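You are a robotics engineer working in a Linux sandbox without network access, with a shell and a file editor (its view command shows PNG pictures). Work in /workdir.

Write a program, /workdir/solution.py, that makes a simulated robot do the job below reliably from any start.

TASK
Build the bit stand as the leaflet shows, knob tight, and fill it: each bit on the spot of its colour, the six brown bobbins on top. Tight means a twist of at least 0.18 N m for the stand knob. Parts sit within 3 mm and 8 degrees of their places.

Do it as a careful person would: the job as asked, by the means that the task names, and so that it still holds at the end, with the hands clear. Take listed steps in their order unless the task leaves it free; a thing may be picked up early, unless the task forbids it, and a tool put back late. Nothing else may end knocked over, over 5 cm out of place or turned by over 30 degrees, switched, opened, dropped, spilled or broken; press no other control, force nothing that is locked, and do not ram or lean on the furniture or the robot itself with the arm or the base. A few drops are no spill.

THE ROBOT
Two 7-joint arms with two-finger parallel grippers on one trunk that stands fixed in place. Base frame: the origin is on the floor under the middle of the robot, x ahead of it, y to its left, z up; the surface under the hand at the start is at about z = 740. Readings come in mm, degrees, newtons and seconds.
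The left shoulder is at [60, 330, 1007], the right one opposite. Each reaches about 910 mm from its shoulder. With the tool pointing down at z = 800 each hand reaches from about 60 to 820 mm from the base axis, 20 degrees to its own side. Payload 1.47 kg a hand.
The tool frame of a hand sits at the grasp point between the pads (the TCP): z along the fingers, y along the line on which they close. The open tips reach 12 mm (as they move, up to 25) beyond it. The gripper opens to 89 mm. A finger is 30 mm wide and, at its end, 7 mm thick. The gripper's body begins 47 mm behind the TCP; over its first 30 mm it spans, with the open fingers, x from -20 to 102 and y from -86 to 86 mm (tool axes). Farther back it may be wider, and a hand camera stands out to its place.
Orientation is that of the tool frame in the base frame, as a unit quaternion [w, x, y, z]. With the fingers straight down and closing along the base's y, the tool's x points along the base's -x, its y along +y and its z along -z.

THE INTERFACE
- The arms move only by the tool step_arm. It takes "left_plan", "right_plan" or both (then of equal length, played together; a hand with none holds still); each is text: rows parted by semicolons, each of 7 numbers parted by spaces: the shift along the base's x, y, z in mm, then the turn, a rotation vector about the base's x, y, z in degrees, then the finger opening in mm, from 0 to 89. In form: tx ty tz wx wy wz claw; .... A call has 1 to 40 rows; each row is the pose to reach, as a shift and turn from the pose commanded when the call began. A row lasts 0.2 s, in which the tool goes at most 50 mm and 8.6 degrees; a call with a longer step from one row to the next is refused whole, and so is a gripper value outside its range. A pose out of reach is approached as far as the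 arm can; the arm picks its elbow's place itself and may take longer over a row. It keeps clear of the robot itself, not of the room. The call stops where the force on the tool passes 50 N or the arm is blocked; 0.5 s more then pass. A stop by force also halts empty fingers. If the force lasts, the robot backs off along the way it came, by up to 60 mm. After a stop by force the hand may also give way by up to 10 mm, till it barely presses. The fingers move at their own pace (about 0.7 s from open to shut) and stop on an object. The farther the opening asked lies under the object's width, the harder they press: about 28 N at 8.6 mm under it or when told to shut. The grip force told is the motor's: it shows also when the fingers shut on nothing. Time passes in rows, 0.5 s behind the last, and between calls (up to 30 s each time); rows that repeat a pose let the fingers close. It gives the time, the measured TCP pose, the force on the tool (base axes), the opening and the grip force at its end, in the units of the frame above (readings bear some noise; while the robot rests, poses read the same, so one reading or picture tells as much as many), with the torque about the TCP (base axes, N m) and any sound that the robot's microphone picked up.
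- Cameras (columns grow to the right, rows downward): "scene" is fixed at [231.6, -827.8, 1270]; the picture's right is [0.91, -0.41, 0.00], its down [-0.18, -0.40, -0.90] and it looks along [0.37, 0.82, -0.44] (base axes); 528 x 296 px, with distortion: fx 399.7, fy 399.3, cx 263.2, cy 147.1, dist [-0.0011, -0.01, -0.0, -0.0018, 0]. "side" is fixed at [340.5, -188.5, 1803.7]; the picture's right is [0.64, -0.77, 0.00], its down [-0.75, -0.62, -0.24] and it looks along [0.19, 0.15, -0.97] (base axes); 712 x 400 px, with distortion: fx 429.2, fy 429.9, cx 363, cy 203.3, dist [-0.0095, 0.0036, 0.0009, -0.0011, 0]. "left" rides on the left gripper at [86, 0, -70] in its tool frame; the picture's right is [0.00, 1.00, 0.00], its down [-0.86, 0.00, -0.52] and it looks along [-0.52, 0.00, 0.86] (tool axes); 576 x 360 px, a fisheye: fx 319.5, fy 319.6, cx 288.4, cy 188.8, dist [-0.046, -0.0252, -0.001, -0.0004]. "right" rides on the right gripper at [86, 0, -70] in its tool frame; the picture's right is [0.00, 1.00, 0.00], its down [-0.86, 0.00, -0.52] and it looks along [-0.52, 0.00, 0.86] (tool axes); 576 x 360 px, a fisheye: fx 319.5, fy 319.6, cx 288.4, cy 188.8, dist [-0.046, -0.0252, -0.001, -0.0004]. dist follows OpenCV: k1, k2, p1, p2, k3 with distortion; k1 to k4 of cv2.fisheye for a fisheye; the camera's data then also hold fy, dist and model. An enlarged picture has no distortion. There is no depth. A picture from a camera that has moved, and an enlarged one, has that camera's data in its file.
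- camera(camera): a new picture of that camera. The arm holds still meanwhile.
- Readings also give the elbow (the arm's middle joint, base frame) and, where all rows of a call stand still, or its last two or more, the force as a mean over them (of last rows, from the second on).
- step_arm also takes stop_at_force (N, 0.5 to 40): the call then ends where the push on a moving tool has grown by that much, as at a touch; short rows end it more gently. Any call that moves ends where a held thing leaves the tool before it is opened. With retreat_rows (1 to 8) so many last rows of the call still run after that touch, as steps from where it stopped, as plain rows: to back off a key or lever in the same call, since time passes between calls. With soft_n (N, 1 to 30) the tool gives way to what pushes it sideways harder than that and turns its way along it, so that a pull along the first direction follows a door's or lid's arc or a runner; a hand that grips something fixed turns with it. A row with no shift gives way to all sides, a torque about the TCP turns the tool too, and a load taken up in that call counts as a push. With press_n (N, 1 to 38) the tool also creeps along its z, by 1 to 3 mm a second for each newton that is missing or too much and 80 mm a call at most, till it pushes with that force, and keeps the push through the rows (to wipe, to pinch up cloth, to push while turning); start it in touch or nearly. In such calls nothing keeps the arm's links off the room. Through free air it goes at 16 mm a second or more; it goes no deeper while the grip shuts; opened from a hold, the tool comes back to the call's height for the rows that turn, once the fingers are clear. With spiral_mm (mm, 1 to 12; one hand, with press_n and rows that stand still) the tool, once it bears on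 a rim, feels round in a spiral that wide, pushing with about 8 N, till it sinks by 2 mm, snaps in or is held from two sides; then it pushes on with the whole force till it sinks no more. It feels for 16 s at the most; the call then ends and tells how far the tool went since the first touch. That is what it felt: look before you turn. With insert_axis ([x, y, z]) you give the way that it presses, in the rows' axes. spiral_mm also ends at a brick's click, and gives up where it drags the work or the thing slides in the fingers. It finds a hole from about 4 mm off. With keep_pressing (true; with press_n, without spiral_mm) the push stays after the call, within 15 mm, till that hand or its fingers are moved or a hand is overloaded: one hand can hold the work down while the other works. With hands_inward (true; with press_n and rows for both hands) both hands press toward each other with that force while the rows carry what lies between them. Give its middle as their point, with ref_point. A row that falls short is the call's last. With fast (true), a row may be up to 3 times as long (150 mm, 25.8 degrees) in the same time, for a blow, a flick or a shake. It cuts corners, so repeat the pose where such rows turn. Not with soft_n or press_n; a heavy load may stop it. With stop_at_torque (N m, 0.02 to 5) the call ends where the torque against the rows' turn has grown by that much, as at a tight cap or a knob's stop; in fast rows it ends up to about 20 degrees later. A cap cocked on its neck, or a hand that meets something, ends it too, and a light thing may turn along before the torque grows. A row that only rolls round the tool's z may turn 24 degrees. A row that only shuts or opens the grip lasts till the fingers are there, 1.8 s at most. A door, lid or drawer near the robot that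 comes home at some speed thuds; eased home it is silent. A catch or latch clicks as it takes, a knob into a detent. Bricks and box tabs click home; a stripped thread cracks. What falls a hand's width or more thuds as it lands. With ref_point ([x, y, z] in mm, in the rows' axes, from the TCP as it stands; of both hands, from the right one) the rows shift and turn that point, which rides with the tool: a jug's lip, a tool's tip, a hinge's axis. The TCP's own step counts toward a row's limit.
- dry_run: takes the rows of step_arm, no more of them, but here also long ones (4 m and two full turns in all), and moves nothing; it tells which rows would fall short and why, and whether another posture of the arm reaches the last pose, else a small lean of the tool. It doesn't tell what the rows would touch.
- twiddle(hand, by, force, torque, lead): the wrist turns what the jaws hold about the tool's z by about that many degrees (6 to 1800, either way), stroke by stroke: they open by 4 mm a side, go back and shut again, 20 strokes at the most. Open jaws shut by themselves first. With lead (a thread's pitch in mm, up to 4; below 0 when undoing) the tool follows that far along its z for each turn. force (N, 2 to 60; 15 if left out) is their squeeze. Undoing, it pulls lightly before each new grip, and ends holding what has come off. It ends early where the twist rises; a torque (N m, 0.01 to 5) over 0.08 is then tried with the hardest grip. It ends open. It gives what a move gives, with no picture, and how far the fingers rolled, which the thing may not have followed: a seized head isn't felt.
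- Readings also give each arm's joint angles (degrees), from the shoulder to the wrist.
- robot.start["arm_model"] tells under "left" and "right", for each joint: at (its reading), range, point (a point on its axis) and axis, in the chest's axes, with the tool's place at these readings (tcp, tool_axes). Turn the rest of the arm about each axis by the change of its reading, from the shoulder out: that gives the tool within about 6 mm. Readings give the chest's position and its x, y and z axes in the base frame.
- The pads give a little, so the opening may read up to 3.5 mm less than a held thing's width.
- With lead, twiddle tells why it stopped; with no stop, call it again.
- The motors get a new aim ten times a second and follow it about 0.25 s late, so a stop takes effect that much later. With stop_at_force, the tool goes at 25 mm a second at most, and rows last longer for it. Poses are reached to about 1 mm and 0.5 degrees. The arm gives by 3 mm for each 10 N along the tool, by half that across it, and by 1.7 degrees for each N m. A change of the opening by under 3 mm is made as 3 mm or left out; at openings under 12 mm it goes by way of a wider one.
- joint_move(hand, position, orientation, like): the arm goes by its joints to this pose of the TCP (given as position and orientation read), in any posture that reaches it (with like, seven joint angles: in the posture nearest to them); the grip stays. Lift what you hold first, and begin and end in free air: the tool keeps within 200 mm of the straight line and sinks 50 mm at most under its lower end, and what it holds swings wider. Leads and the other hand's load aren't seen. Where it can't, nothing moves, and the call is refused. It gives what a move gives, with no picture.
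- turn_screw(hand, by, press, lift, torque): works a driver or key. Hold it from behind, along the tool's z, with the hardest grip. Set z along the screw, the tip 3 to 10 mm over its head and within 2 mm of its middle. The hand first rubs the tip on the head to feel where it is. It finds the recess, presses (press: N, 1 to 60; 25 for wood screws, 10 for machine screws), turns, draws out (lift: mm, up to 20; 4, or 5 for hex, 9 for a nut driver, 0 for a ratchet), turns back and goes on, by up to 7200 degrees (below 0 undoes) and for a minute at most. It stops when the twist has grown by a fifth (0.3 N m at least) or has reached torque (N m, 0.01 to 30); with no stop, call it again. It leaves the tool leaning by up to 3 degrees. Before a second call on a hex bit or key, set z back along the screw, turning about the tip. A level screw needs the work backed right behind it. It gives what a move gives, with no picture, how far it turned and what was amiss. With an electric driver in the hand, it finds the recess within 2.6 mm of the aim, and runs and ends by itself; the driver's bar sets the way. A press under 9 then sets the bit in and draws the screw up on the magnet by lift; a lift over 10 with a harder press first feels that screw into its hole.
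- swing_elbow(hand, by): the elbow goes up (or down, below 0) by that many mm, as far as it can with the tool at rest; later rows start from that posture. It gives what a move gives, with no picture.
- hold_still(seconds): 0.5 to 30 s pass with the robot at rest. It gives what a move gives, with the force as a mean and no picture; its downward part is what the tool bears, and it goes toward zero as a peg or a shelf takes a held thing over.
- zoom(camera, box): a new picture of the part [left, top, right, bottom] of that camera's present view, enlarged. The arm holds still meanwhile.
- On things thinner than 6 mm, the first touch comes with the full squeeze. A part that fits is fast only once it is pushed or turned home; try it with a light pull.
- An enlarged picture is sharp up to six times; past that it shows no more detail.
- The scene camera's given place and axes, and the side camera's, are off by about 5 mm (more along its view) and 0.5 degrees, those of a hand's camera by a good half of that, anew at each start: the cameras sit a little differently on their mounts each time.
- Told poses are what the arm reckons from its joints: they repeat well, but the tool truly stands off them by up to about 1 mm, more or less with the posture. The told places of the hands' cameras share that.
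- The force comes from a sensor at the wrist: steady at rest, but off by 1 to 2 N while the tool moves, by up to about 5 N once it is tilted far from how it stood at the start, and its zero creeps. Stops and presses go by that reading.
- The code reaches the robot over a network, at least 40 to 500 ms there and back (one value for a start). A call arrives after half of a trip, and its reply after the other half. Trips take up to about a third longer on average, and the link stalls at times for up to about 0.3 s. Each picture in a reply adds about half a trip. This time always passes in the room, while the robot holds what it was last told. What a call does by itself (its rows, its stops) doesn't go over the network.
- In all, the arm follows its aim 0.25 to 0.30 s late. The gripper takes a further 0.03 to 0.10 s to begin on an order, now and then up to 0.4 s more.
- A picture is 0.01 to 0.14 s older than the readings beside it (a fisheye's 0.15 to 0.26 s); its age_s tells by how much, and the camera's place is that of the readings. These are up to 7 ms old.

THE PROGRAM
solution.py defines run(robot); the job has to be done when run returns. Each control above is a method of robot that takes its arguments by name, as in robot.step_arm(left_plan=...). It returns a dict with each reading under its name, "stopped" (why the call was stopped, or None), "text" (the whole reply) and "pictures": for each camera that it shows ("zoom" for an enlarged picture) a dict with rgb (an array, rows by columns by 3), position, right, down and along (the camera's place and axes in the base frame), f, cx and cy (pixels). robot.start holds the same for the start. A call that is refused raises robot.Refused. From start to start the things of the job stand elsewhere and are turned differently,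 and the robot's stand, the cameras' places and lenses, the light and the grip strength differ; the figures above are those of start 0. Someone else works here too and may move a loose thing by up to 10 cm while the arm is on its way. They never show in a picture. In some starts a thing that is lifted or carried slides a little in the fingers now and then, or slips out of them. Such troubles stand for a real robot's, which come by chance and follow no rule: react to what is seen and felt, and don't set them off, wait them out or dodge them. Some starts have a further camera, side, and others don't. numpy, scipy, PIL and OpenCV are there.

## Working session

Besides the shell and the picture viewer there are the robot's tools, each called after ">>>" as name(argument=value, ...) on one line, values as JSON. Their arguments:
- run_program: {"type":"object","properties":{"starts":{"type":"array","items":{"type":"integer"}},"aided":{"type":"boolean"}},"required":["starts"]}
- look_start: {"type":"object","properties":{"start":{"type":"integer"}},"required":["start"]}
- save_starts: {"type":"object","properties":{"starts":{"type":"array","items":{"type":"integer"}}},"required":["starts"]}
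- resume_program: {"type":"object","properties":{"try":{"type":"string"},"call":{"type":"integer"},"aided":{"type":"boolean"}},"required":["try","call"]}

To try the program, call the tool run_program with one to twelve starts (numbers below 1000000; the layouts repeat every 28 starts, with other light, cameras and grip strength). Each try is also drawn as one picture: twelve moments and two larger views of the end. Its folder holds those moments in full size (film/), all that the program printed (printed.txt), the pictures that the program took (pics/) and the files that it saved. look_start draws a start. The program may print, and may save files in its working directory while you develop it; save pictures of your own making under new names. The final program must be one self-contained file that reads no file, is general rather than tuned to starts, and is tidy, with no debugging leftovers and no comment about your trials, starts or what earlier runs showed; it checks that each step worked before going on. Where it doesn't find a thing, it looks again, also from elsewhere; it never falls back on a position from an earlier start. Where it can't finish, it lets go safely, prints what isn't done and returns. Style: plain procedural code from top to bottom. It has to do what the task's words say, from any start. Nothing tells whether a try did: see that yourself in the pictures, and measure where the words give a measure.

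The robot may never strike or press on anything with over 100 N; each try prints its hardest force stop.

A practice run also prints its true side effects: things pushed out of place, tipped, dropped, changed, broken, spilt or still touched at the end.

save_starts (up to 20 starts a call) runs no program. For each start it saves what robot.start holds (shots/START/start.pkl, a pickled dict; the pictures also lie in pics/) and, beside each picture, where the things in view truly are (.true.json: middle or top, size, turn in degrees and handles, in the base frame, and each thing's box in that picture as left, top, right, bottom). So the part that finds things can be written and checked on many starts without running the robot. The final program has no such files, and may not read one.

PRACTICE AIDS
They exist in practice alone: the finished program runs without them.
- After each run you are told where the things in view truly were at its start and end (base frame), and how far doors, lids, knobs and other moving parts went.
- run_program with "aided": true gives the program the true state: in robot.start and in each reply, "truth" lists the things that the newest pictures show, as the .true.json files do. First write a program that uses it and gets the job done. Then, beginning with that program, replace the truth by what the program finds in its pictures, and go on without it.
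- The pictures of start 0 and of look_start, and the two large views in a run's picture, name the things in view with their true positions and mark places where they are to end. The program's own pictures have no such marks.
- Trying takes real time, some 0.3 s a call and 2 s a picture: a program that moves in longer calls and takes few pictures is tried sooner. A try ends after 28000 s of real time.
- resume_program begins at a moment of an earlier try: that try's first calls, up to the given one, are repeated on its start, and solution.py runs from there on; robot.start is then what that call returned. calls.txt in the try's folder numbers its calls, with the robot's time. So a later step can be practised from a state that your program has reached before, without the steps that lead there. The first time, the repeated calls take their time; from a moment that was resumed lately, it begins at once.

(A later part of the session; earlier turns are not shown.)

```bash
cd /workdir && cat src/i_job.py
```

```text
# ---------------------------------------------------------------- the job

MOST_ROUNDS = 18  # for one job


def list_jobs():
    """The leaflet's parts with their steps, each with its pose in the base's own frame."""
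    jobs = [Record(kind=colour, name=colour + " bit", step=i // 5, p=BASE_SOCKETS[SPOTS.index(colour)] + SOCKET_FLOOR * UP)
            for i, colour in enumerate(LOWER_BITS)]
    jobs += [Record(kind=kind, name=kind, step=2 + i, p=height * UP) for i, (kind, height) in enumerate(SEATS.items())]
    jobs += [Record(kind="brown", name="brown bobbin", step=5, p=foot + (SEATS["tier"] + SOCKET_FLOOR) * UP)
             for foot in TIER_SOCKETS]
    return [changed(job, p=job.p + WAIST[job.kind] * UP, R=np.eye(3), tried=False, tight=False, done=False, rounds=0, setbacks=0)
            for job in jobs]


def gap_between(one, another):
    ours, theirs = (placed(part, np.vstack(SKINS[part.kind]))[::5] for part in (one, another))
    return length(ours[:, None] - theirs).min()


def thought_away(jobs, plan):
    """What a plan gives if the parts of these done jobs are thought away."""
    for job in jobs:
        job.done = False
    try:
        return plan()
    finally:
        for job in jobs:
            job.done = True


def lay_aside(part, grasp, job=None):
    """Moves a loose part, or the seated part of a done job, to a free place."""
    seen = hover_over(part, *grasp)
    forget(part)
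    if job:
        job.done, job.tried = False, True
    pick(seen, *grasp[:2])
    if job:
        job.tried = False
    put_down(HANDS)
    world.last_seen = None


def fewest_barring(jobs, plan):
    """As few of these done jobs as must be thought away for a plan to succeed, the first ones by preference."""
    if not jobs or not thought_away(jobs, plan):
        return []
    for job in jobs[::-1]:
        rest = [one for one in jobs if one is not job]
        jobs = rest if rest and thought_away(rest, plan) else jobs
    return jobs


def unseat_for(part, ways):
    """For a part that fell onto the stand: takes out one of the seated bits that bar one of these ways; tells whether it did."""
    seated = [job for job in world.jobs if job.done and job.kind in HEADS and seat_of(job).p[2] > part.p[2] - 10]
    seated = sorted(seated, key=lambda job: gap_between(part, seat_of(job)))[:7]
    for way in ways:
        for job in fewest_barring(seated, way):
            bit = seat_of(job)
            grasp = thought_away([job], lambda: plan_shifting(bit, resting_places(bit, HANDS)))
            if grasp:
                lay_aside(bit, grasp, job)
                return True
    return False


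def make_room(part):
    """Frees a hemmed-in part: lays a neighbour aside, or else shoves the part itself."""
    stroke = plan_shove(part)
    ways = [lambda: carrying_grasps(part, by_shank=False),
            lambda: part.kind in HEADS and carrying_grasps(part, by_shank=True),
            lambda: plan_shove(part)]
    if on_stand(part) and unseat_for(part, ways[:1] if stroke else ways):
        return
    for near in sorted((near for near in loose_parts() if near is not part), key=lambda near: gap_between(part, near)):
        grasp = gap_between(part, near) < (15 if stroke else 60) and plan_shifting(near, resting_places(near, HANDS))
        if grasp:
            return lay_aside(near, grasp)
    if not stroke:
        raise Setback(f"the {part.kind} part is hemmed in")
    shove(part, *stroke)


def work_on(job):
    """One round of a job: its part is fitted, or driven home, or laid out so that it can be gripped for fitting."""
    part = inspect(job) if job.tried else None
    if accept(job, part, seat_of(job)):
        return
    job.tried = bool(part)
    part = part or locate(job.kind)
    for _ in range(3):
        hands, fitting = plan_fitting(part, job)
        if job.tried and not fitting:
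            raise Setback(f"the {job.name} cannot be gripped in its place")
        grasp = fitting or plan_shifting(part, resting_places(part, hands))
        if not grasp:
            return make_room(part)
        world.last_seen = part.p
        world.misses.append((part.kind, part.p))
        seen = hover_over(part, *grasp)
        as_planned = length(seen.p - part.p) < 3.5 and abs(seen.R[:, 2] @ part.R[:, 2]) > np.cos(np.radians(8))
        part.p, part.R = seen.p, seen.R
        if as_planned:
            break
    if job.tried:
        return press_home(job, part, *grasp[:2])
    pick(part, *grasp[:2])
    forget(part)
    world.misses.pop()
    if fitting:
        fit_part(job)
    else:
        put_down(hands)


def attempt(action, *arguments, times=3):
    """Repeats an action till it works, each time a little differently; tells whether it did."""
    for _ in range(times):
        try:
            action(*arguments)
            return True
        except TROUBLES as setback:
            print(setback)
            world.doubt = min(world.doubt + 0.5, 1.5)
    return False


def pursue(job):
    """Works on a job till it is done, or has had three more setbacks while its part is not in the way of the others."""
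    world.last_seen, patience = None, job.setbacks + 3
    while not job.done and job.rounds < MOST_ROUNDS:
        if job.setbacks >= patience and not any(part.kind == job.kind and on_stand(part) for part in loose_parts()):
            return
        job.rounds += 1
        world.doubt = min(0.3 * job.setbacks, 1.5)
        try:
            if not world.stand_known:
                find_stand()
            work_on(job)
        except TROUBLES as setback:
            print(f"{job.name}: {setback}")
            job.setbacks += 1
            world.stand_known &= not isinstance(setback, Surprise)
            attempt(let_go)


def do_jobs():
    """Does the jobs step by step, within a step the far places first; one that keeps failing waits for the others of its step."""
    while True:
        step = min((job.step for job in world.jobs if not job.done), default=None)
        waiting = [job for job in world.jobs if job.step == step and not job.done and job.rounds < MOST_ROUNDS]
        if not waiting:
            return
        pursue(min(waiting, key=lambda job: (job.setbacks // 3, -seat_of(job).p[0])))


def review():
    """Looks the stand over; a bit that is not in its socket is taken up again as a job."""
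    world.doubt = 0
    views = [lined_up(view) for view in find_stand()]
    for job in world.jobs:
        if job.done and job.kind in HEADS and not (seen_in_seat(views, seat_of(job), 0) or inspect(job)):
            job.done, job.tried = False, True


def run(robot):
    connect(robot)
    world.jobs, world.parts, world.misses, world.snags, world.bumps = list_jobs(), [], [], [], []
    world.doubt, world.chance, world.stand_known = 0.0, np.random.default_rng(0), True
    if attempt(get_bearings, times=5):
        do_jobs()
        attempt(review)
        do_jobs()
    for hand in HANDS:
        attempt(park, hand)
    for job in world.jobs:
        if not job.done:
            print("not done:", job.name)
```

```bash
cd /workdir && cat src/h_act.py
```

```text
# ---------------------------------------------------------------- picking up and putting down

HOVER = 32.0  # height above a grasp from which the part is measured once more
KNOB_TORQUE = 0.26  # N m
AIMS = (-0.6, -0.6, -0.6, -2.0, 0.8, -1.3, 0.1)  # beyond a socket's middle, along the line of sight, for one push after another


def aligned(R, axis, wanted):
    """The rotation R, turned by the least amount that brings the axis onto the wanted one."""
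    return Rotation.align_vectors([wanted], [axis])[0].as_matrix() @ R


def angle_between(one, another):
    return np.degrees(np.arccos(np.clip(one @ another, -1, 1)))


def look_at(hand, part):
    middle = part.p - 16 * part.R[:, 2] * (part.kind not in ("spacer", "knob"))
    return look(hand, middle, 130 if part.kind == "tier" else 72)


def ready(hand, width):
    rise(hand)
    set_claw(hand, width)


def hover_over(part, hand, grip, p, R):
    """Brings the open hand over a grasp and measures the part from there."""
    ready(hand, grip.width + 2 * FINGER_GAP)
    travel(hand, p + HOVER * way_up(R), R)
    if (R @ grip.R)[:, 2] @ part.R[:, 2] < 0:
        part = changed(part, R=part.R @ turn([180, 0, 0]))
    view = look_at(hand, part)

    def measured(guess, shifts, tilt):
        return refit([view], guess, np.vstack([freedom(shifts), tilting(guess, tilt)]))
    near, far = measured(part, (2.5, 2.5, 0), 2.5), measured(part, (3, 3, 1.5), 10)
    settle(far)
    seen = measured(far, (2, 2, 0), 2) if far.score > near.score + 0.08 else measured(near, (1, 1, 0), 1)
    if seen.score < 0.4 or length(seen.p - part.p) > 10:
        raise Setback(f"the {part.kind} part is not where it was")
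    return seen


def take_hold(part, hand, grip):
    """From just above the part: lowers the hand around it and grips it."""
    R = pose(hand)[1]
    R = aligned(R, R @ grip.R[:, 2], part.R[:, 2])
    p = part.p - R @ grip.p
    glide(hand, p + HOVER * way_up(R), R)
    feel_down(hand, (pose(hand)[0] - p) @ way_up(R), up=way_up(R))
    held = within(*pose(hand), part)
    if not on_pads(placed(held, grip.touch)) or pose(hand)[0][2] > p[2] + 5:
        bump(hand)
    held.p[1] = -held.R[1] @ grip.touch
    set_claw(hand, 0)
    rig.grip = changed(grip, hand=hand, p=held.p, R=held.R)


def on_pads(point):
    return abs(point[0]) < 15.5 and point[2] < 24


def comes_away(hand, idle):
    """Lifts the held part a little. If the stand hangs on it, by the load over the idle one, sets that down again."""
    nudge(hand, 8 * UP)
    free = load(hand) < idle + 1.5
    if not free:
        feel_down(hand, 12, force=9, stride=1)
    return free


def pick(part, hand, grip):
    idle = load(hand)
    take_hold(part, hand, grip)
    if on_stand(part) and not comes_away(hand, idle):
        release()
        raise Surprise(f"the {part.kind} part is stuck in the stand")
    nudge(hand, 50 * way_up(pose(hand)[1]))
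    check_grip()


def held_part(view=None):
    return out_of(*((view.tcp, view.tool) if view else pose(rig.grip.hand)), rig.grip)


def lower_end(part):
    return part.p - WAIST[part.kind] * part.R[:, 2]


def mouth_of(seat):
    return lower_end(seat) + (SOCKET_HEIGHT - SOCKET_FLOOR) * UP


def held_tip():
    return lower_end(held_part())


def still_held():
    return opening(rig.grip.hand) > rig.grip.width - 7


def side_view():
    """The parked hand's view of the held part, lined up by the holding fingers, and the finger that stands before the part."""
    hand = rig.grip.hand
    p, R = pose(hand)
    view = look(open_wide(other(hand)), p + 20 * R[:, 2], 120, wait=0)
    facing = R[:, 1] @ unit(view.eye - p)
    far, near = [points for points, _ in finger_shape(opening(hand))[2:]][::1 if facing > 0 else -1]
    seen, _, score = fit([view], [(far, 1), (near, 2)], p, R, freedom((3, 3, 0), axes=frame(p - view.eye)))
    if abs(facing) > 0.4 and score > 0.35:
        return changed(view, eye=view.eye + p - seen), near @ R.T + p
    return None, None


def check_grip(view=None, side=None, finger=None, screens=(), margin=0.12):
    """Makes sure that the part is still in the fingers, and measures how it sits there. It counts as having slid if it then
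    fits better by the margin. The hand's own view tells little along its line of sight; for that there is the side view."""
    grip = rig.grip
    if not still_held():
        raise Setback(f"the {grip.kind} part is not in the fingers")
    view = view or look_at(grip.hand, held_part())
    part, shape = held_part(view), None
    if not grip.touch.any() and grip.kind in HEADS:
        shank, (head, rank) = SHAPES[grip.kind]
        squash = [1, min(opening(grip.hand) / grip.width, 1), 1]
        shape = [shank, ((head @ grip.R.T * squash) @ grip.R, rank)]
    tilts = freedom(turns=(3, 1, 3), axes=view.tool)
    seen = refit([view], part, np.vstack([freedom((1.2, 1.2, 0), axes=frame(part.p - view.eye)), tilts]), screens, shape)
    slid = refit([view], part, across_sight(view, part, 3.5, 9, 3), screens, shape)
    if slid.score > seen.score + margin:
        seen = slid
    if seen.score < 0.3:
        raise Setback(f"the {grip.kind} part is not to be seen in the fingers")
    if side:
        turned = refit([side], seen, freedom((1.5, 0, 1.5), (0, 6, 0), view.tool), [finger])
        both = refit([view, side], turned, freedom((1, 0.5, 1), (1, 1, 1), view.tool), [finger], shape)
        if turned.score > 0.35 and both.score > seen.score - 0.1:
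            seen = both
    held = within(view.tcp, view.tool, seen)
    rig.grip = changed(grip, p=held.p, R=held.R)


def sight_tip(views):
    """Finds the end of the held bit's shank by the edges that two views have in common there, and tilts the grip to suit."""
    grip, ends = rig.grip, np.arange(-3, 3.01, 0.1)

    def clarity(spots, normals):
        marks = []
        for view in views:
            part = held_part(view)
            axes = frame(lower_end(part) - view.eye, -part.R[:, 2])[:, :2].T
            points = lower_end(part) + (spots + ends[:, None, None] * [1, 0]) @ axes
            jump = length(np.subtract(*(seen_at(view, points + step * normals @ axes) for step in (0.3, -0.3))))
            marks.append(jump / (jump + 0.1))
        return np.sqrt(np.prod(marks, 0))

    def flanks(start, end):
        left, right = (clarity(np.linspace([start, k * SHANK], [end, k * SHANK], 9), np.array([0, k])).mean(1) for k in (-1, 1))
        return np.sqrt(left * right)
    around = heading(np.arange(-60, 61, 20))[:, :2]
    cap = np.exp(np.log(clarity(1.4 * around - [1.15, 0], around) + 0.03).mean(1))
    merit = cap + flanks(-2.6, -1) - 0.6 * flanks(0.6, 2.2) - 0.015 * ends ** 2
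    surplus, sight = ends[merit.argmax()], unit(lower_end(grip) - CAMERA_AT)
    if merit.max() > 1.05 and abs(surplus) > 0.35:
        tilt = np.degrees(surplus / WAIST[grip.kind] / max(-sight @ grip.R[:, 2], 0.4))
        rig.grip = changed(grip, R=turn(tilt * unit(np.cross(grip.R[:, 2], sight))) @ grip.R)


def release():
    """Opens the fingers a little; gives the part as it was let go."""
    part = held_part()
    rig.grip, world.last_seen = None, part.p
    set_claw(part.hand, part.width + 2 * FINGER_GAP)
    return part


def put_down(hands):
    """Lays the held part on a free place, so that one of these hands can pick it up for fitting."""
    hand = rig.grip.hand
    for _ in range(3):
        merit, p, R = best_resting(hand, resting_places(held_part(), hands), rig.grip)
        if merit == -np.inf:
            break
        try:
            travel(hand, p + 15 * UP, R)
            if feel_down(hand, 17, force=2) > 7:
                part = release()
                world.parts.insert(0, Record(kind=part.kind, p=part.p, R=part.R, trust=0.9))
                nudge(hand, 35 * way_up(R))
                return rise(hand)
        except Surprise:
            find_stand()
        world.snags.append(p + R @ rig.grip.p)
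    raise Setback(f"the {rig.grip.kind} part cannot be put down as it is held")


def shove(part, hand, p, R, stroke):
    ready(hand, 0)
    travel(hand, p, R)
    play(hand, rows_to(hand, p + stroke, stride=4), stop_at_force=4)
    world.last_seen = part.p = part.p + flat(pose(hand)[0] - p) - 6 * unit(stroke)
    nudge(hand, -3 * unit(stroke))
    rise(hand)


def let_go():
    """After a setback: sets down what a hand may still hold, and takes the hands up."""
    rig.busy = None
    if rig.grip and still_held():
        hand = rig.grip.hand
        try:
            put_down(HANDS)
        except Setback as setback:
            print("setting it down as it is:", setback)
    if rig.grip and still_held():
        try:
            travel(hand, at_height(free_spots(held_part())[0][0], world.table + 130), pose(hand)[1])
        except Setback as setback:
            print("setting it down right here:", setback)
        feel_down(hand, pose(hand)[0][2] - world.table - 15, force=2)
        release()
    if rig.grip:
        world.last_seen, rig.grip = pose(rig.grip.hand)[0], None
    for hand in sorted(HANDS, key=lambda hand: -pose(hand)[0][2]):
        rise(hand)


# ---------------------------------------------------------------- fitting parts to the stand

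def upright_at(point, R, tolerance=0.0):
    """The tool pose, near the rotation R, that holds the part upright with its lower end at this point."""
    axis = R @ rig.grip.R[:, 2]
    if angle_between(axis, UP) > tolerance:
        R = aligned(R, axis, UP)
    return point - R @ lower_end(rig.grip), R


def steer(point, **options):
    """Takes the held part's lower end to a point nearby."""
    hand = rig.grip.hand
    p, R = upright_at(point, pose(hand)[1], 1.5)
    if length(turn_between(pose(hand)[1], R)) > 10:
        raise Surprise(f"the {rig.grip.kind} part has turned in the fingers")
    glide(hand, p, R, **options)


def screens_in(view, but=None):
    parts = [part for part in fitted() if part.kind != but] + ([held_part(view)] if rig.grip else [])
    return [body for part in parts for body in bodies(part)] + [placed(world.base, ROD_SHAPE[0][0])]


def sight_stand(views, on_tier, base):
    """The base's pose from these views of its sockets or of the tier's, near the given pose."""
    mount, shape = base, BASE_SHAPE
    if on_tier:
        mount, shape = out_of(base.p, base.R, job_of("tier")), SHAPES["tier"]
    screens = screens_in(views[-1], "tier" if on_tier else None)
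    p, R, score = fit(views, shape, mount.p, mount.R, freedom((2, 2, 0.8), (0, 0, 1.2)), screens)
    if score < 0.35:
        raise Surprise("the stand is not where it was")
    base = out_of(p, R, within(mount.p, mount.R, base))
    base.R = spin(azimuth(base.R[:, 0]))
    world.base = changed(base, p=at_height(base.p, world.base.p[2]))
    return base


def bits_before(view, point):
    """The bodies of the fitted bits that are nearer to the camera than this point."""
    distance = length(flat(point - view.eye))
    nearer = [part for part in fitted() if part.kind in HEADS and length(flat(part.p - view.eye)) < distance]
    return [body for part in nearer for body in bodies(part)]


def sight_mouth(view, mouth):
    """A socket's mouth as the view shows it near the given place, or None if it is hidden."""
    ways = freedom((0.7, 0.7, 0), axes=frame(mouth - view.eye))
    screens = bodies(held_part(view)) + bits_before(view, mouth)
    mouth, _, score = fit([view], socket_shape(-SOCKET_HEIGHT * UP), mouth, np.eye(3), ways, screens, (1, 0.3))
    return mouth if score > 0.45 else None


def sight_socket(job, astray):
    """From high over the socket: brings the held bit's tip just over its mouth; gives that mouth and the line of sight.
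    If the last push went astray, the grip is measured afresh."""
    hand, on_tier = rig.grip.hand, job.kind == "brown"
    first = look(hand, mouth_of(seat_of(job)) + 25 * UP, 150)
    check_grip(first, *side_view())
    base = sight_stand([first], on_tier, world.base)
    steer(placed(base, mouth_of(job)) + 6 * UP, stop_at_force=4)
    view = look(hand, placed(base, mouth_of(job)) + 18 * UP, 80)
    check_grip(view, screens=bits_before(view, held_tip()), margin=0 if astray else 0.12)
    sight_tip([first, view])
    expected = placed(sight_stand([first, view], on_tier, base), mouth_of(job))
    mouth = sight_mouth(view, expected)
    mouth = expected if mouth is None else mouth
    return mouth, (mouth - view.eye) / length(flat(mouth - view.eye))


def push_in(mouth):
    """Lowers the bit slowly and yieldingly, so that the socket's funnel can guide it; tells how deep its tip got."""
    sunk = (mouth - held_tip())[2]
    for _ in range(4):
        depth, stride = (9, 0.4) if sunk < 5 else (19, 1.2)
        gain = feel_down(rig.grip.hand, depth - sunk, force=9, stride=stride, soft_n=1.5)
        sunk = (mouth - held_tip())[2]
        if not 0.8 < sunk < SOCKET_HEIGHT - 0.5 or gain < 0.3:
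            break
    return sunk


def beside_socket(mouth):
    """Whether the held bit is seen to pass behind the socket's far rim or before its brass wall."""
    view = look(rig.grip.hand, mouth, 50)
    mouth = sight_mouth(view, mouth)
    if mouth is None:
        return False
    middle = project(view, mouth + grid([-2.5, 0, 2.5], [-8, -4, 0, 3]).reshape(-1, 2) @ np.array([view.axes[0], UP]))
    if any(covers(hull(view, body), middle).any() for body in bits_before(view, mouth)):
        return False
    sight = (mouth - view.eye) / length(flat(mouth - view.eye))

    def strips(asides, heights):
        return seen_at(view, mouth + grid(asides, heights) @ np.array([np.cross(UP, sight), UP]))
    rim = np.arange(-1.5 * sight[2], 0.5 - 4.9 * sight[2], 0.1)
    crossing = length((strips([-0.4, 0, 0.4], rim + 0.25) - strips([-0.4, 0, 0.4], rim - 0.25)).mean(0)).max()
    left, centre, right = tint(view, strips([-2.8, 0, 2.8], np.arange(-8, -3.4, 0.5)))[..., 1].mean(1)
    return min(left, right) < -0.35 and (crossing > 0.45 or centre > min(left, right) + 0.35)


def insert_bit(job, R):
    """Steers the held bit's tip over its socket by sight and pushes it home; gives its seat as it was sighted.
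    After a miss, the height at which the tip struck tells how far it is off along the line of sight."""
    hand, amends, sunk = rig.grip.hand, 0.0, 0.0
    travel(hand, *upright_at(mouth_of(seat_of(job)) + SIGHTING * UP, R))
    for aim in AIMS:
        (mouth, sight), sunk = sight_socket(job, astray=sunk > 5), 0.0
        if length(flat(mouth - held_tip())) < 2.5:
            for _ in range(2):
                if length(flat(mouth + (aim + amends) * sight - held_tip())) > 0.6:
                    steer(mouth + (aim + amends) * flat(sight) + 4 * UP)
            idle = load(hand)
            sunk = push_in(mouth)
            if (sunk > 5 and not beside_socket(mouth)) or not comes_away(hand, idle):
                return changed(job, p=mouth - mouth_of(job) + job.p, R=np.eye(3))
            surplus = sunk - SOCKET_HEIGHT * (sunk > 5)
            amends = np.clip(surplus / -sight[2], -2.5, 2.5) * (abs(surplus) < 2.2)
        nudge(hand, (mouth + SIGHTING * UP - held_tip())[2] * UP)
    raise Setback(f"the {job.name} does not go into its socket")


def find_rod(job, R):
    """Sights the top of the rod from two sides, past the held part; gives where it is."""
    hand, top = rig.grip.hand, world.base.p + ROD_HEIGHT * UP
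    p, R = upright_at(top + 22 * UP, R)
    stations = p - unit(flat(R[:, 0])) * (55 if job.kind == "tier" else 10) + np.outer([-50, -25, 0, 25, 50], R[:, 1])
    stations = stations[postures(hand, stations, np.array([R] * 5))[1] > 5][:4]
    if len(stations) < 2:
        raise Setback("the rod cannot be sighted from here")
    travel(hand, stations[0], R)
    views = [look(hand, top - 25 * UP, 90)]
    glide(hand, stations[-1], R)
    views.append(look(hand, top - 25 * UP, 90))
    parts = [changed(part, p=part.p - world.base.p) for part in fitted() if part.kind in SEATS]
    shape = ROD_SHAPE + [(body, 4) for part in parts for body in bodies(part)[:2]]
    foot, _, score = fit(views, shape, world.base.p, np.eye(3), freedom((2.5, 2.5, 1)), bodies(held_part(views[-1])))
    if score < 0.35:
        raise Surprise("the stand is not where it was")
    world.base.p = at_height(foot, world.base.p[2])
    return foot + ROD_HEIGHT * UP


def set_on_rod(job, R):
    """Brings the held part's hole down over the top of the rod; gives where that top is."""
    top = find_rod(job, R)
    steer(top + 15 * UP)
    check_grip()
    steer(top + 6 * UP)
    if length(flat(top - held_tip())) > 0.5:
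        steer(top + 5 * UP)
    feel_down(rig.grip.hand, 20)
    return top


def slide_down_rod(job, R):
    hand, top = rig.grip.hand, set_on_rod(job, R)
    if (top - held_tip())[2] < 5:
        play(hand, np.zeros((2, 6)), press_n=8, spiral_mm=5, insert_axis=[0, 0, -1])
    if (top - held_tip())[2] < 5:
        raise Surprise(f"the {job.name} does not go onto the rod")
    seat = changed(job, p=top - ROD_HEIGHT * UP + job.p, R=held_part().R)
    feel_down(hand, (held_part().p - seat.p)[2] + 2, force=6, soft_n=4)
    return seat


def run_down(hand, seat):
    """Turns the knob till it stands its torque without giving any more; tells whether it came to that."""
    rig.grip = None
    for _ in range(7):
        reply = command("twiddle", hand=hand, by=1800, force=15, torque=KNOB_TORQUE, lead=THREAD_PITCH)
        rig.claw[hand], seat.p = opening(hand), at_height(pose(hand)[0], seat.p[2])
        if "torque" not in (reply["stopped"] or ""):
            knob = opening(hand) > girth("knob") and seen_in_seat([look_at(hand, seat)], seat)
            if not knob:
                raise Surprise("the knob is not on the rod")
            nudge(hand, np.clip((knob.p - pose(hand)[0])[2] + 13, -5, 0) * UP)
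        elif abs(reply["fingers rolled"]) < 10:
            return True
    return False


def tighten(job, seat):
    """Screws the gripped knob tight while the other hand holds the base."""
    hand, helper = rig.grip.hand, other(rig.grip.hand)
    p, R = plan_steadying(helper)
    rig.busy = hand
    ready(helper, 0)
    travel(helper, p - STAND_OFF * R[:, 2], R)
    try:
        glide(helper, p, stop_at_force=4)
        feel_down(helper, 10)
        play(helper, np.zeros((4, 6)), press_n=14, insert_axis=[0, 0, -1], keep_pressing=True)
        world.stand_known = False
        job.tight = run_down(hand, seat)
    finally:
        nudge(helper, 6 * UP)
        glide(helper, p - STAND_OFF * R[:, 2])
        park(helper)
        rig.busy = None


def screw_on_knob(job, R):
    seat = changed(job, p=set_on_rod(job, R) - ROD_HEIGHT * UP + job.p, R=np.eye(3))
    if abs(rig.grip.p[0]) > 1.5:
        knob = release()
        take_hold(knob, knob.hand, grip_of("knob", 0, 17 * UP))
    tighten(job, seat)
    return seat


def seen_in_seat(views, seat, highest=10):
    """The part as the views show it at its seat or up to this much above, or None if it is not there."""
    ways = np.vstack([freedom((0.6, 0.6, 2.5)), freedom(turns=(1.5, 1.5, 5 * (seat.kind == "tier")))])
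    screens = [solid([(-1, 4.9), (SOCKET_HEIGHT, 4.9)]) + lower_end(seat)] * (seat.kind in HEADS)
    screens += [body for part in fitted() if part.step > max(seat.step, 1) for body in bodies(part)]
    fits = [refit(views, changed(seat, p=seat.p + lift * UP), ways, screens) for lift in np.arange(0, highest + 1, 5)]
    seen = max(fits, key=lambda part: part.score)
    borne_out = seen.score > 0.53 or (seen.score > 0.44 and (seat.kind == "tier" or mean_credit(views, seen) > 0.38))
    return seen if borne_out and length(flat(seen.p - seat.p)) < 3 and seen.p[2] > seat.p[2] - 6 else None


def lined_up(view):
    """The view, shifted so that it shows the base just where that is known to be."""
    seen, _, score = fit([view], BASE_SHAPE, world.base.p, world.base.R, freedom((1.5, 1.5, 0)), screens_in(view))
    return changed(view, eye=view.eye + (world.base.p - seen) * (score > 0.45))


def inspect(job):
    """Looks from above whether the job's part is at or above its seat."""
    seat = seat_of(job)
    highest = ROD_HEIGHT - SEATS[job.kind] if job.kind in SEATS else SOCKET_HEIGHT
    return seen_in_seat([lined_up(view) for view in stereo(seat.p, 170)], seat, highest)


def accept(job, seen, seat):
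    """Counts the job as done if its part was seen right down in its seat."""
    job.done = bool(seen) and seen.p[2] < seat.p[2] + 2 and (job.kind != "knob" or job.tight)
    if job.done:
        world.last_seen = None
        if job.kind == "tier":
            turn_tier(seen.R)
    return job.done


def leave_in_seat(job, seat, hand):
    """Lets go of the part and looks whether it sits in its place."""
    if rig.grip:
        release()
    nudge(hand, 25 * UP)
    seen = seen_in_seat([look_at(hand, seat)], seat)
    rise(hand)
    if not accept(job, seen, seat):
        raise Surprise(f"the {job.name} is not right in its place")


def press_home(job, part, hand, grip):
    """Grips a part that stands high in its place, or a knob that is not tight, and finishes the work."""
    seat = changed(job, p=at_height(part.p, seat_of(job).p[2]), R=part.R)
    take_hold(part, hand, grip)
    try:
        if job.kind == "knob":
            tighten(job, seat)
        else:
            feel_down(hand, (part.p - seat.p)[2] + 7, force=min(9 + 3 * job.setbacks, 20), soft_n=3)
    finally:
        if rig.grip:
            release()
    leave_in_seat(job, seat, hand)


def fit_part(job):
    """Puts the held part in its place on the stand."""
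    hand = rig.grip.hand
    way = {"spacer": slide_down_rod, "tier": slide_down_rod, "knob": screw_on_knob}.get(job.kind, insert_bit)
    for attempts_left in (2, 1, 0):
        merit, _, R = best_fitting(hand, job, rig.grip)
        if merit == -np.inf:
            raise Setback(f"the {job.name} cannot be fitted as it is held")
        job.tried = True
        try:
            seat = way(job, R)
        except Surprise as surprise:
            if not (attempts_left and rig.grip):
                raise
            print(f"{job.name}: {surprise}")
            find_stand()
        else:
            return leave_in_seat(job, seat, hand)
```

```bash
cd /workdir && cat src/a_head.py src/f_survey.py
```

```text
"""Builds the bit stand and fills it. Lengths are in mm, angles in degrees, poses are (position, rotation matrix)."""
from types import SimpleNamespace as Record

import cv2
import numpy as np
from scipy.optimize import least_squares
from scipy.spatial.transform import Rotation

cv2.setNumThreads(1)

HANDS = ("left", "right")
UP = np.array([0.0, 0.0, 1.0])
TABLE = 740.0
CRUISE = 975.0  # height of the TCP for long moves
WRIST = 247.0  # its distance from the middle of the wrist

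rig = Record()  # the robot, its latest readings and its calibration
world = Record()  # what is known about the things on the table


class Setback(Exception):
    """A step did not work out; its caller looks again and repeats it."""


class Surprise(Setback):
    """The stand, or something else in the hand's way, is not where it was thought to be."""


TROUBLES = (Setback, ValueError, LookupError, cv2.error)  # the last three: a picture or a plan held nothing to reckon with


# ---------------------------------------------------------------- geometry

def length(v):
    return np.linalg.norm(v, axis=-1)


def unit(v):
    v = np.asarray(v, float)
    return v / np.maximum(length(v), 1e-9)[..., None]


def turn(vector):
    return Rotation.from_rotvec(np.array(vector, float), degrees=True).as_matrix()


def turn_between(old, new):
    return Rotation.from_matrix(new @ np.swapaxes(old, -1, -2)).as_rotvec(degrees=True)


def spin(angle):
    return turn(np.multiply.outer(angle, UP))


def heading(angle):
    return spin(angle)[..., 0]


def azimuth(v):
    return np.degrees(np.arctan2(v[..., 1], v[..., 0]))


def wrap(angle, period=360.0):
    return (angle + period / 2) % period - period / 2


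def flat(v):
    return np.asarray(v, float) * [1, 1, 0]


def at_height(point, z):
    return flat(point) + z * UP


def frame(z, x=(1, 0.12, 0.05)):
    """The rotation with this z axis whose x axis is nearest to x."""
    z = unit(z)
    x = unit(x - z * np.sum(z * x, -1, keepdims=True))
    return np.stack([x, np.cross(z, x), z], -1)


def ring(radius, z, centre=(0, 0), count=32):
    return radius * heading(np.arange(count) * 360 / count) + [centre[0], centre[1], z]


def solid(profile, centre=(0, 0), count=32):
    """Points on a convex turned body; the profile lists (height, radius)."""
    return np.vstack([ring(radius, z, centre, count) for z, radius in profile])


def changed(record, **fields):
    return Record(**{**vars(record), **fields})


def placed(thing, points):
    """Points of a thing's own frame in the frame that its pose is given in."""
    return points @ thing.R.T + thing.p


def within(p, R, thing):
    """The thing with its pose given in the frame (p, R)."""
    return changed(thing, p=(thing.p - p) @ R, R=R.T @ thing.R)


def out_of(p, R, thing):
    return changed(thing, p=p + R @ thing.p, R=R @ thing.R)


def grid(*axes):
    return np.stack(np.meshgrid(*axes, indexing="ij"), -1)


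# ---------------------------------------------------------------- looking around

SURVEY = [(x, y) for xs, y in (((510, 730), -350), ((730, 510), -120), ((510, 730), 110), ((730, 510), 340)) for x in xs]
OUTSKIRTS = [(400, -500), (620, -540), (380, -260), (380, -40), (380, 200), (400, 440), (620, 520)]


def peer(hand, target, span, aside=0.0, back=0.0):
    """A picture of the target from above, or from as near to that as the arm gets."""
    outward = unit(flat(target - shoulder(hand)))
    eye = at_height(target, 1085) + aside * np.cross(UP, outward) - back * outward
    choices = sorted(grid([0, 50, -50, 100, -100, 160, 230], [0, 60, -60, 120, -120]).reshape(-1, 2), key=length)
    p, R = map(np.array, zip(*[camera_pose(eye - retreat * outward, target, spin(roll) @ outward) for retreat, roll in choices]))
    p[:, 2] = np.maximum(p[:, 2], CRUISE)
    for i in np.flatnonzero(postures(hand, p, R)[1] > 12)[:1]:
        travel(hand, p[i], R[i])
        return look(hand, target, span)
    raise Setback("a place is out of sight")


def hand_for_view(point):
    """The hand that holds something; else the one on the side of this point, opened wide."""
    if rig.grip:
        return rig.grip.hand
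    return open_wide("left" if point[1] > -10 else "right")


def open_wide(hand):
    if rig.claw[hand] < 80:
        rise(hand)
        set_claw(hand, 89)
    return hand


def overview(places, shift=(0, 0)):
    views = []
    for place in places:
        target = at_height(np.r_[np.add(place, shift), 0], TABLE + 10)
        try:
            views.append(peer(hand_for_view(target), target, 285))
        except Setback as setback:
            print("skipping a view:", setback)
    return views


def stereo(target, span):
    hand = hand_for_view(target)
    return [peer(hand, target, span, aside + world.chance.normal(0, 25 * world.doubt), 25) for aside in (-70, 70)]


def calibrate_on_fingers(hand):
    """Finds how the camera sits from its pictures of the fingers; gives (view, points on the fingers, their pixels)."""
    peer(hand, np.array([520, 0.7 * shoulder(hand)[1], TABLE]), 100)
    marks = []
    for width in (24, 60):
        set_claw(hand, width)
        view = look(hand, placed(Record(p=pose(hand)[0], R=pose(hand)[1]), 8 * UP), width + 45)
        view.clear[:] = 1
        shape, p, R = finger_shape(opening(hand)), view.tcp, view.tool
        if not marks:
            p, R, _ = fit([view], shape, p, R, freedom((4, 4, 4), axes=R))
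        p, R, score = fit([view], shape, p, R, freedom((1, 1, 1), (0.4, 0.4, 0.4), R))
        if score < 0.25:
            raise Setback(f"the {hand} camera does not show its fingers")
        points = grid([-15, 15], [-width / 2, width / 2], [-10, 22]).reshape(-1, 3)
        marks.append((view, view.tcp + points @ view.tool.T, project(view, p + points @ R.T)))
        if len(marks) == 1:
            rig.offset[hand] = np.r_[(view.eye - p) @ R - CAMERA_AT, turn_between(CAMERA_AXES, R.T @ view.axes.T)]
    return marks


def calibrate_on_base(hand, finger_marks):
    """Refines how the camera sits with pictures of the base at three rolls of the wrist, and learns the wood's colour."""
    base, marks = world.base, []
    R = frame(0.4 * unit(flat(base.p - shoulder(hand))) - UP, UP)
    open_wide(hand)
    for roll in (0, 110, -110):
        travel(hand, base.p - 225 * R[:, 2], R @ spin(roll))
        view = look(hand, base.p, 180)
        seen = fit([view], BASE_SHAPE, base.p, base.R, freedom((6, 6, 2)))[0]
        seen, turned, score = fit([view], BASE_SHAPE, seen, base.R, freedom((2, 2, 2), (0.3, 0.3, 0.7)))
        if score < 0.4:
            raise Setback("the base is not where it was")
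        marks.append((view, project(view, seen + BASE_SOCKETS @ turned.T)))

    def misses(x):
        sockets = base.p + x[6:9] + BASE_SOCKETS @ (base.R @ spin(x[9])).T
        on_base = [project(mounted(view, x[:6]), sockets) - pixels for view, pixels in marks]
        on_fingers = [0.5 * (project(mounted(view, x[:6]), points) - pixels) for view, points, pixels in finger_marks]
        return np.vstack(on_base + on_fingers).ravel()
    solution = least_squares(misses, np.r_[rig.offset[hand], np.zeros(4)])
    if np.sqrt(np.mean(solution.fun ** 2)) > 1.5:
        raise Setback(f"the {hand} camera's pictures do not agree")
    rig.offset[hand] = solution.x[:6]
    rig.wood[hand] = rig.wood[hand] + np.median(colours_at([mounted(view) for view, _ in marks], base.p + ring(35, 0)), 0)
    return base.p[2] + solution.x[8]


def get_bearings():
    """Calibrates both hand cameras and maps the table."""
    finger_marks = {hand: calibrate_on_fingers(hand) for hand in HANDS}
    views = overview(SURVEY, world.chance.normal(0, 40 * world.doubt, 2))
    find_base(views, TABLE + MAT_THICKNESS + BASE_THICKNESS, 3)
    top = np.mean([calibrate_on_base(hand, finger_marks[hand]) for hand in reversed(HANDS)])
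    views = [mounted(view) for view in views]
    find_base(views, top, 0.3)
    find_furnishings(views)
    take_stock(views)


def job_of(kind):
    return next(job for job in world.jobs if job.kind == kind)


def seat_of(job):
    """The job's part as it is to sit on the stand, with its pose in the frame of the robot."""
    return out_of(world.base.p, world.base.R, job)


def fitted():
    return [seat_of(job) for job in world.jobs if job.done]


def turn_tier(R):
    """Notes how the tier is turned on the base; the bobbins' seats turn with it."""
    change = spin(wrap(azimuth(R[:, 0]) - azimuth(seat_of(job_of("tier")).R[:, 0]), 60))
    for job in world.jobs:
        if job.kind in ("tier", "brown"):
            job.p, job.R = change @ job.p, change @ job.R


def find_stand():
    """Finds the base anew around its last place, or else anywhere on the table; gives the views that show it."""
    top = world.base.p[2]
    try:
        views = stereo(world.base.p, 320)
        find_base(views, top, 3)
    except Setback:
        views = overview(SURVEY, world.chance.normal(0, 30, 2))
        find_base(views, top, 3)
    if abs(world.base.p[2] - top) < 4:  # it stands as high as it did
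        find_base(views, top, 0)
    if job_of("tier").done:
        above_it = [body for part in fitted() if part.step > job_of("tier").step for body in bodies(part)]
        tier = refit(views, seat_of(job_of("tier")), freedom((0.5, 0.5, 0.5), (0, 0, 10)), above_it)
        if tier.score > 0.45:
            turn_tier(tier.R)
    world.stand_known = True
    return views


def settle(part):
    """Corrects the height of a part that is about on the ground."""
    z, radius = np.vstack(PROFILES[part.kind]).T
    core = placed(part, np.outer(z, UP))
    gap = np.min(core[:, 2] - radius * length(flat(part.R[:, 2])) - ground(core))
    part.p = part.p - UP * gap * (-7 < gap < 3)


def take_stock(views):
    """Notes the loose parts that these views show; trusts a guess less at a place where it has failed before."""
    wanted, spots = {job.kind for job in world.jobs if not job.done}, placed(world.base, BASE_SOCKETS + 5 * UP)
    seen = [part for part in detect(views, wanted) if length(part.p - spots).min() > 9
            and not any(same_place(part, done) for done in fitted() if done.kind == part.kind)]
    for part in seen:
        settle(part)
        part.trust = part.score - 0.04 * sum(kind == part.kind and length(flat(part.p - p)) < 10 for kind, p in world.misses)
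    unseen = [part for part in world.parts
              if not showing_whole(views, part.p, 25) and not any(same_place(part, new) for new in seen)]
    world.parts = sorted(seen + unseen, key=lambda part: -part.trust)
    return sorted(seen, key=lambda part: -part.trust)


def loose_parts():
    """The surest guesses, as many of each kind as are neither fitted nor held."""
    left = [job.kind for job in world.jobs if not job.done]
    counts = {kind: left.count(kind) - bool(rig.grip and rig.grip.kind == kind) for kind in left}
    return [part for kind, count in counts.items() for part in [part for part in world.parts if part.kind == kind][:count]]


def forget(part):
    world.parts = [known for known in world.parts if known is not part]


def locate(kind):
    """Finds a loose part of this kind and measures its pose; searches ever wider if it is not where it was."""
    searches, tries = [(SURVEY, 40), (OUTSKIRTS, 20)], 0
    while True:
        least = (0.54 if len(searches) == 2 else 0.51) - 0.03 * world.doubt
        guess = next((part for part in loose_parts() if part.kind == kind and (part.trust > least or len(searches) < 2)), None)
        if guess and tries < 4 and (world.last_seen is None or length(flat(guess.p - world.last_seen)) < 50):
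            world.last_seen, tries = None, tries + 1
            span = 280 if kind == "tier" and guess.R[2, 2] < 0.9 else 150
            for part in take_stock(stereo(guess.p - 10 * flat(guess.R[:, 2]), span)):
                if part.kind == kind and part.score > least and length(flat(part.p - guess.p)) < 40:
                    world.parts.sort(key=lambda known: known is not part)
                    return part
            forget(guess)
            world.misses.append((kind, guess.p))
            if guess.trust > 0.58:
                world.last_seen = guess.p
        elif world.last_seen is not None:
            around, world.last_seen = world.last_seen, None
            take_stock(stereo(at_height(around, world.table), 290))
        elif searches:
            (places, scatter), tries = searches.pop(0), 0
            take_stock(overview(places, world.chance.normal(0, scatter, 2)))
        else:
            raise Setback(f"no loose {kind} part is in sight")
```

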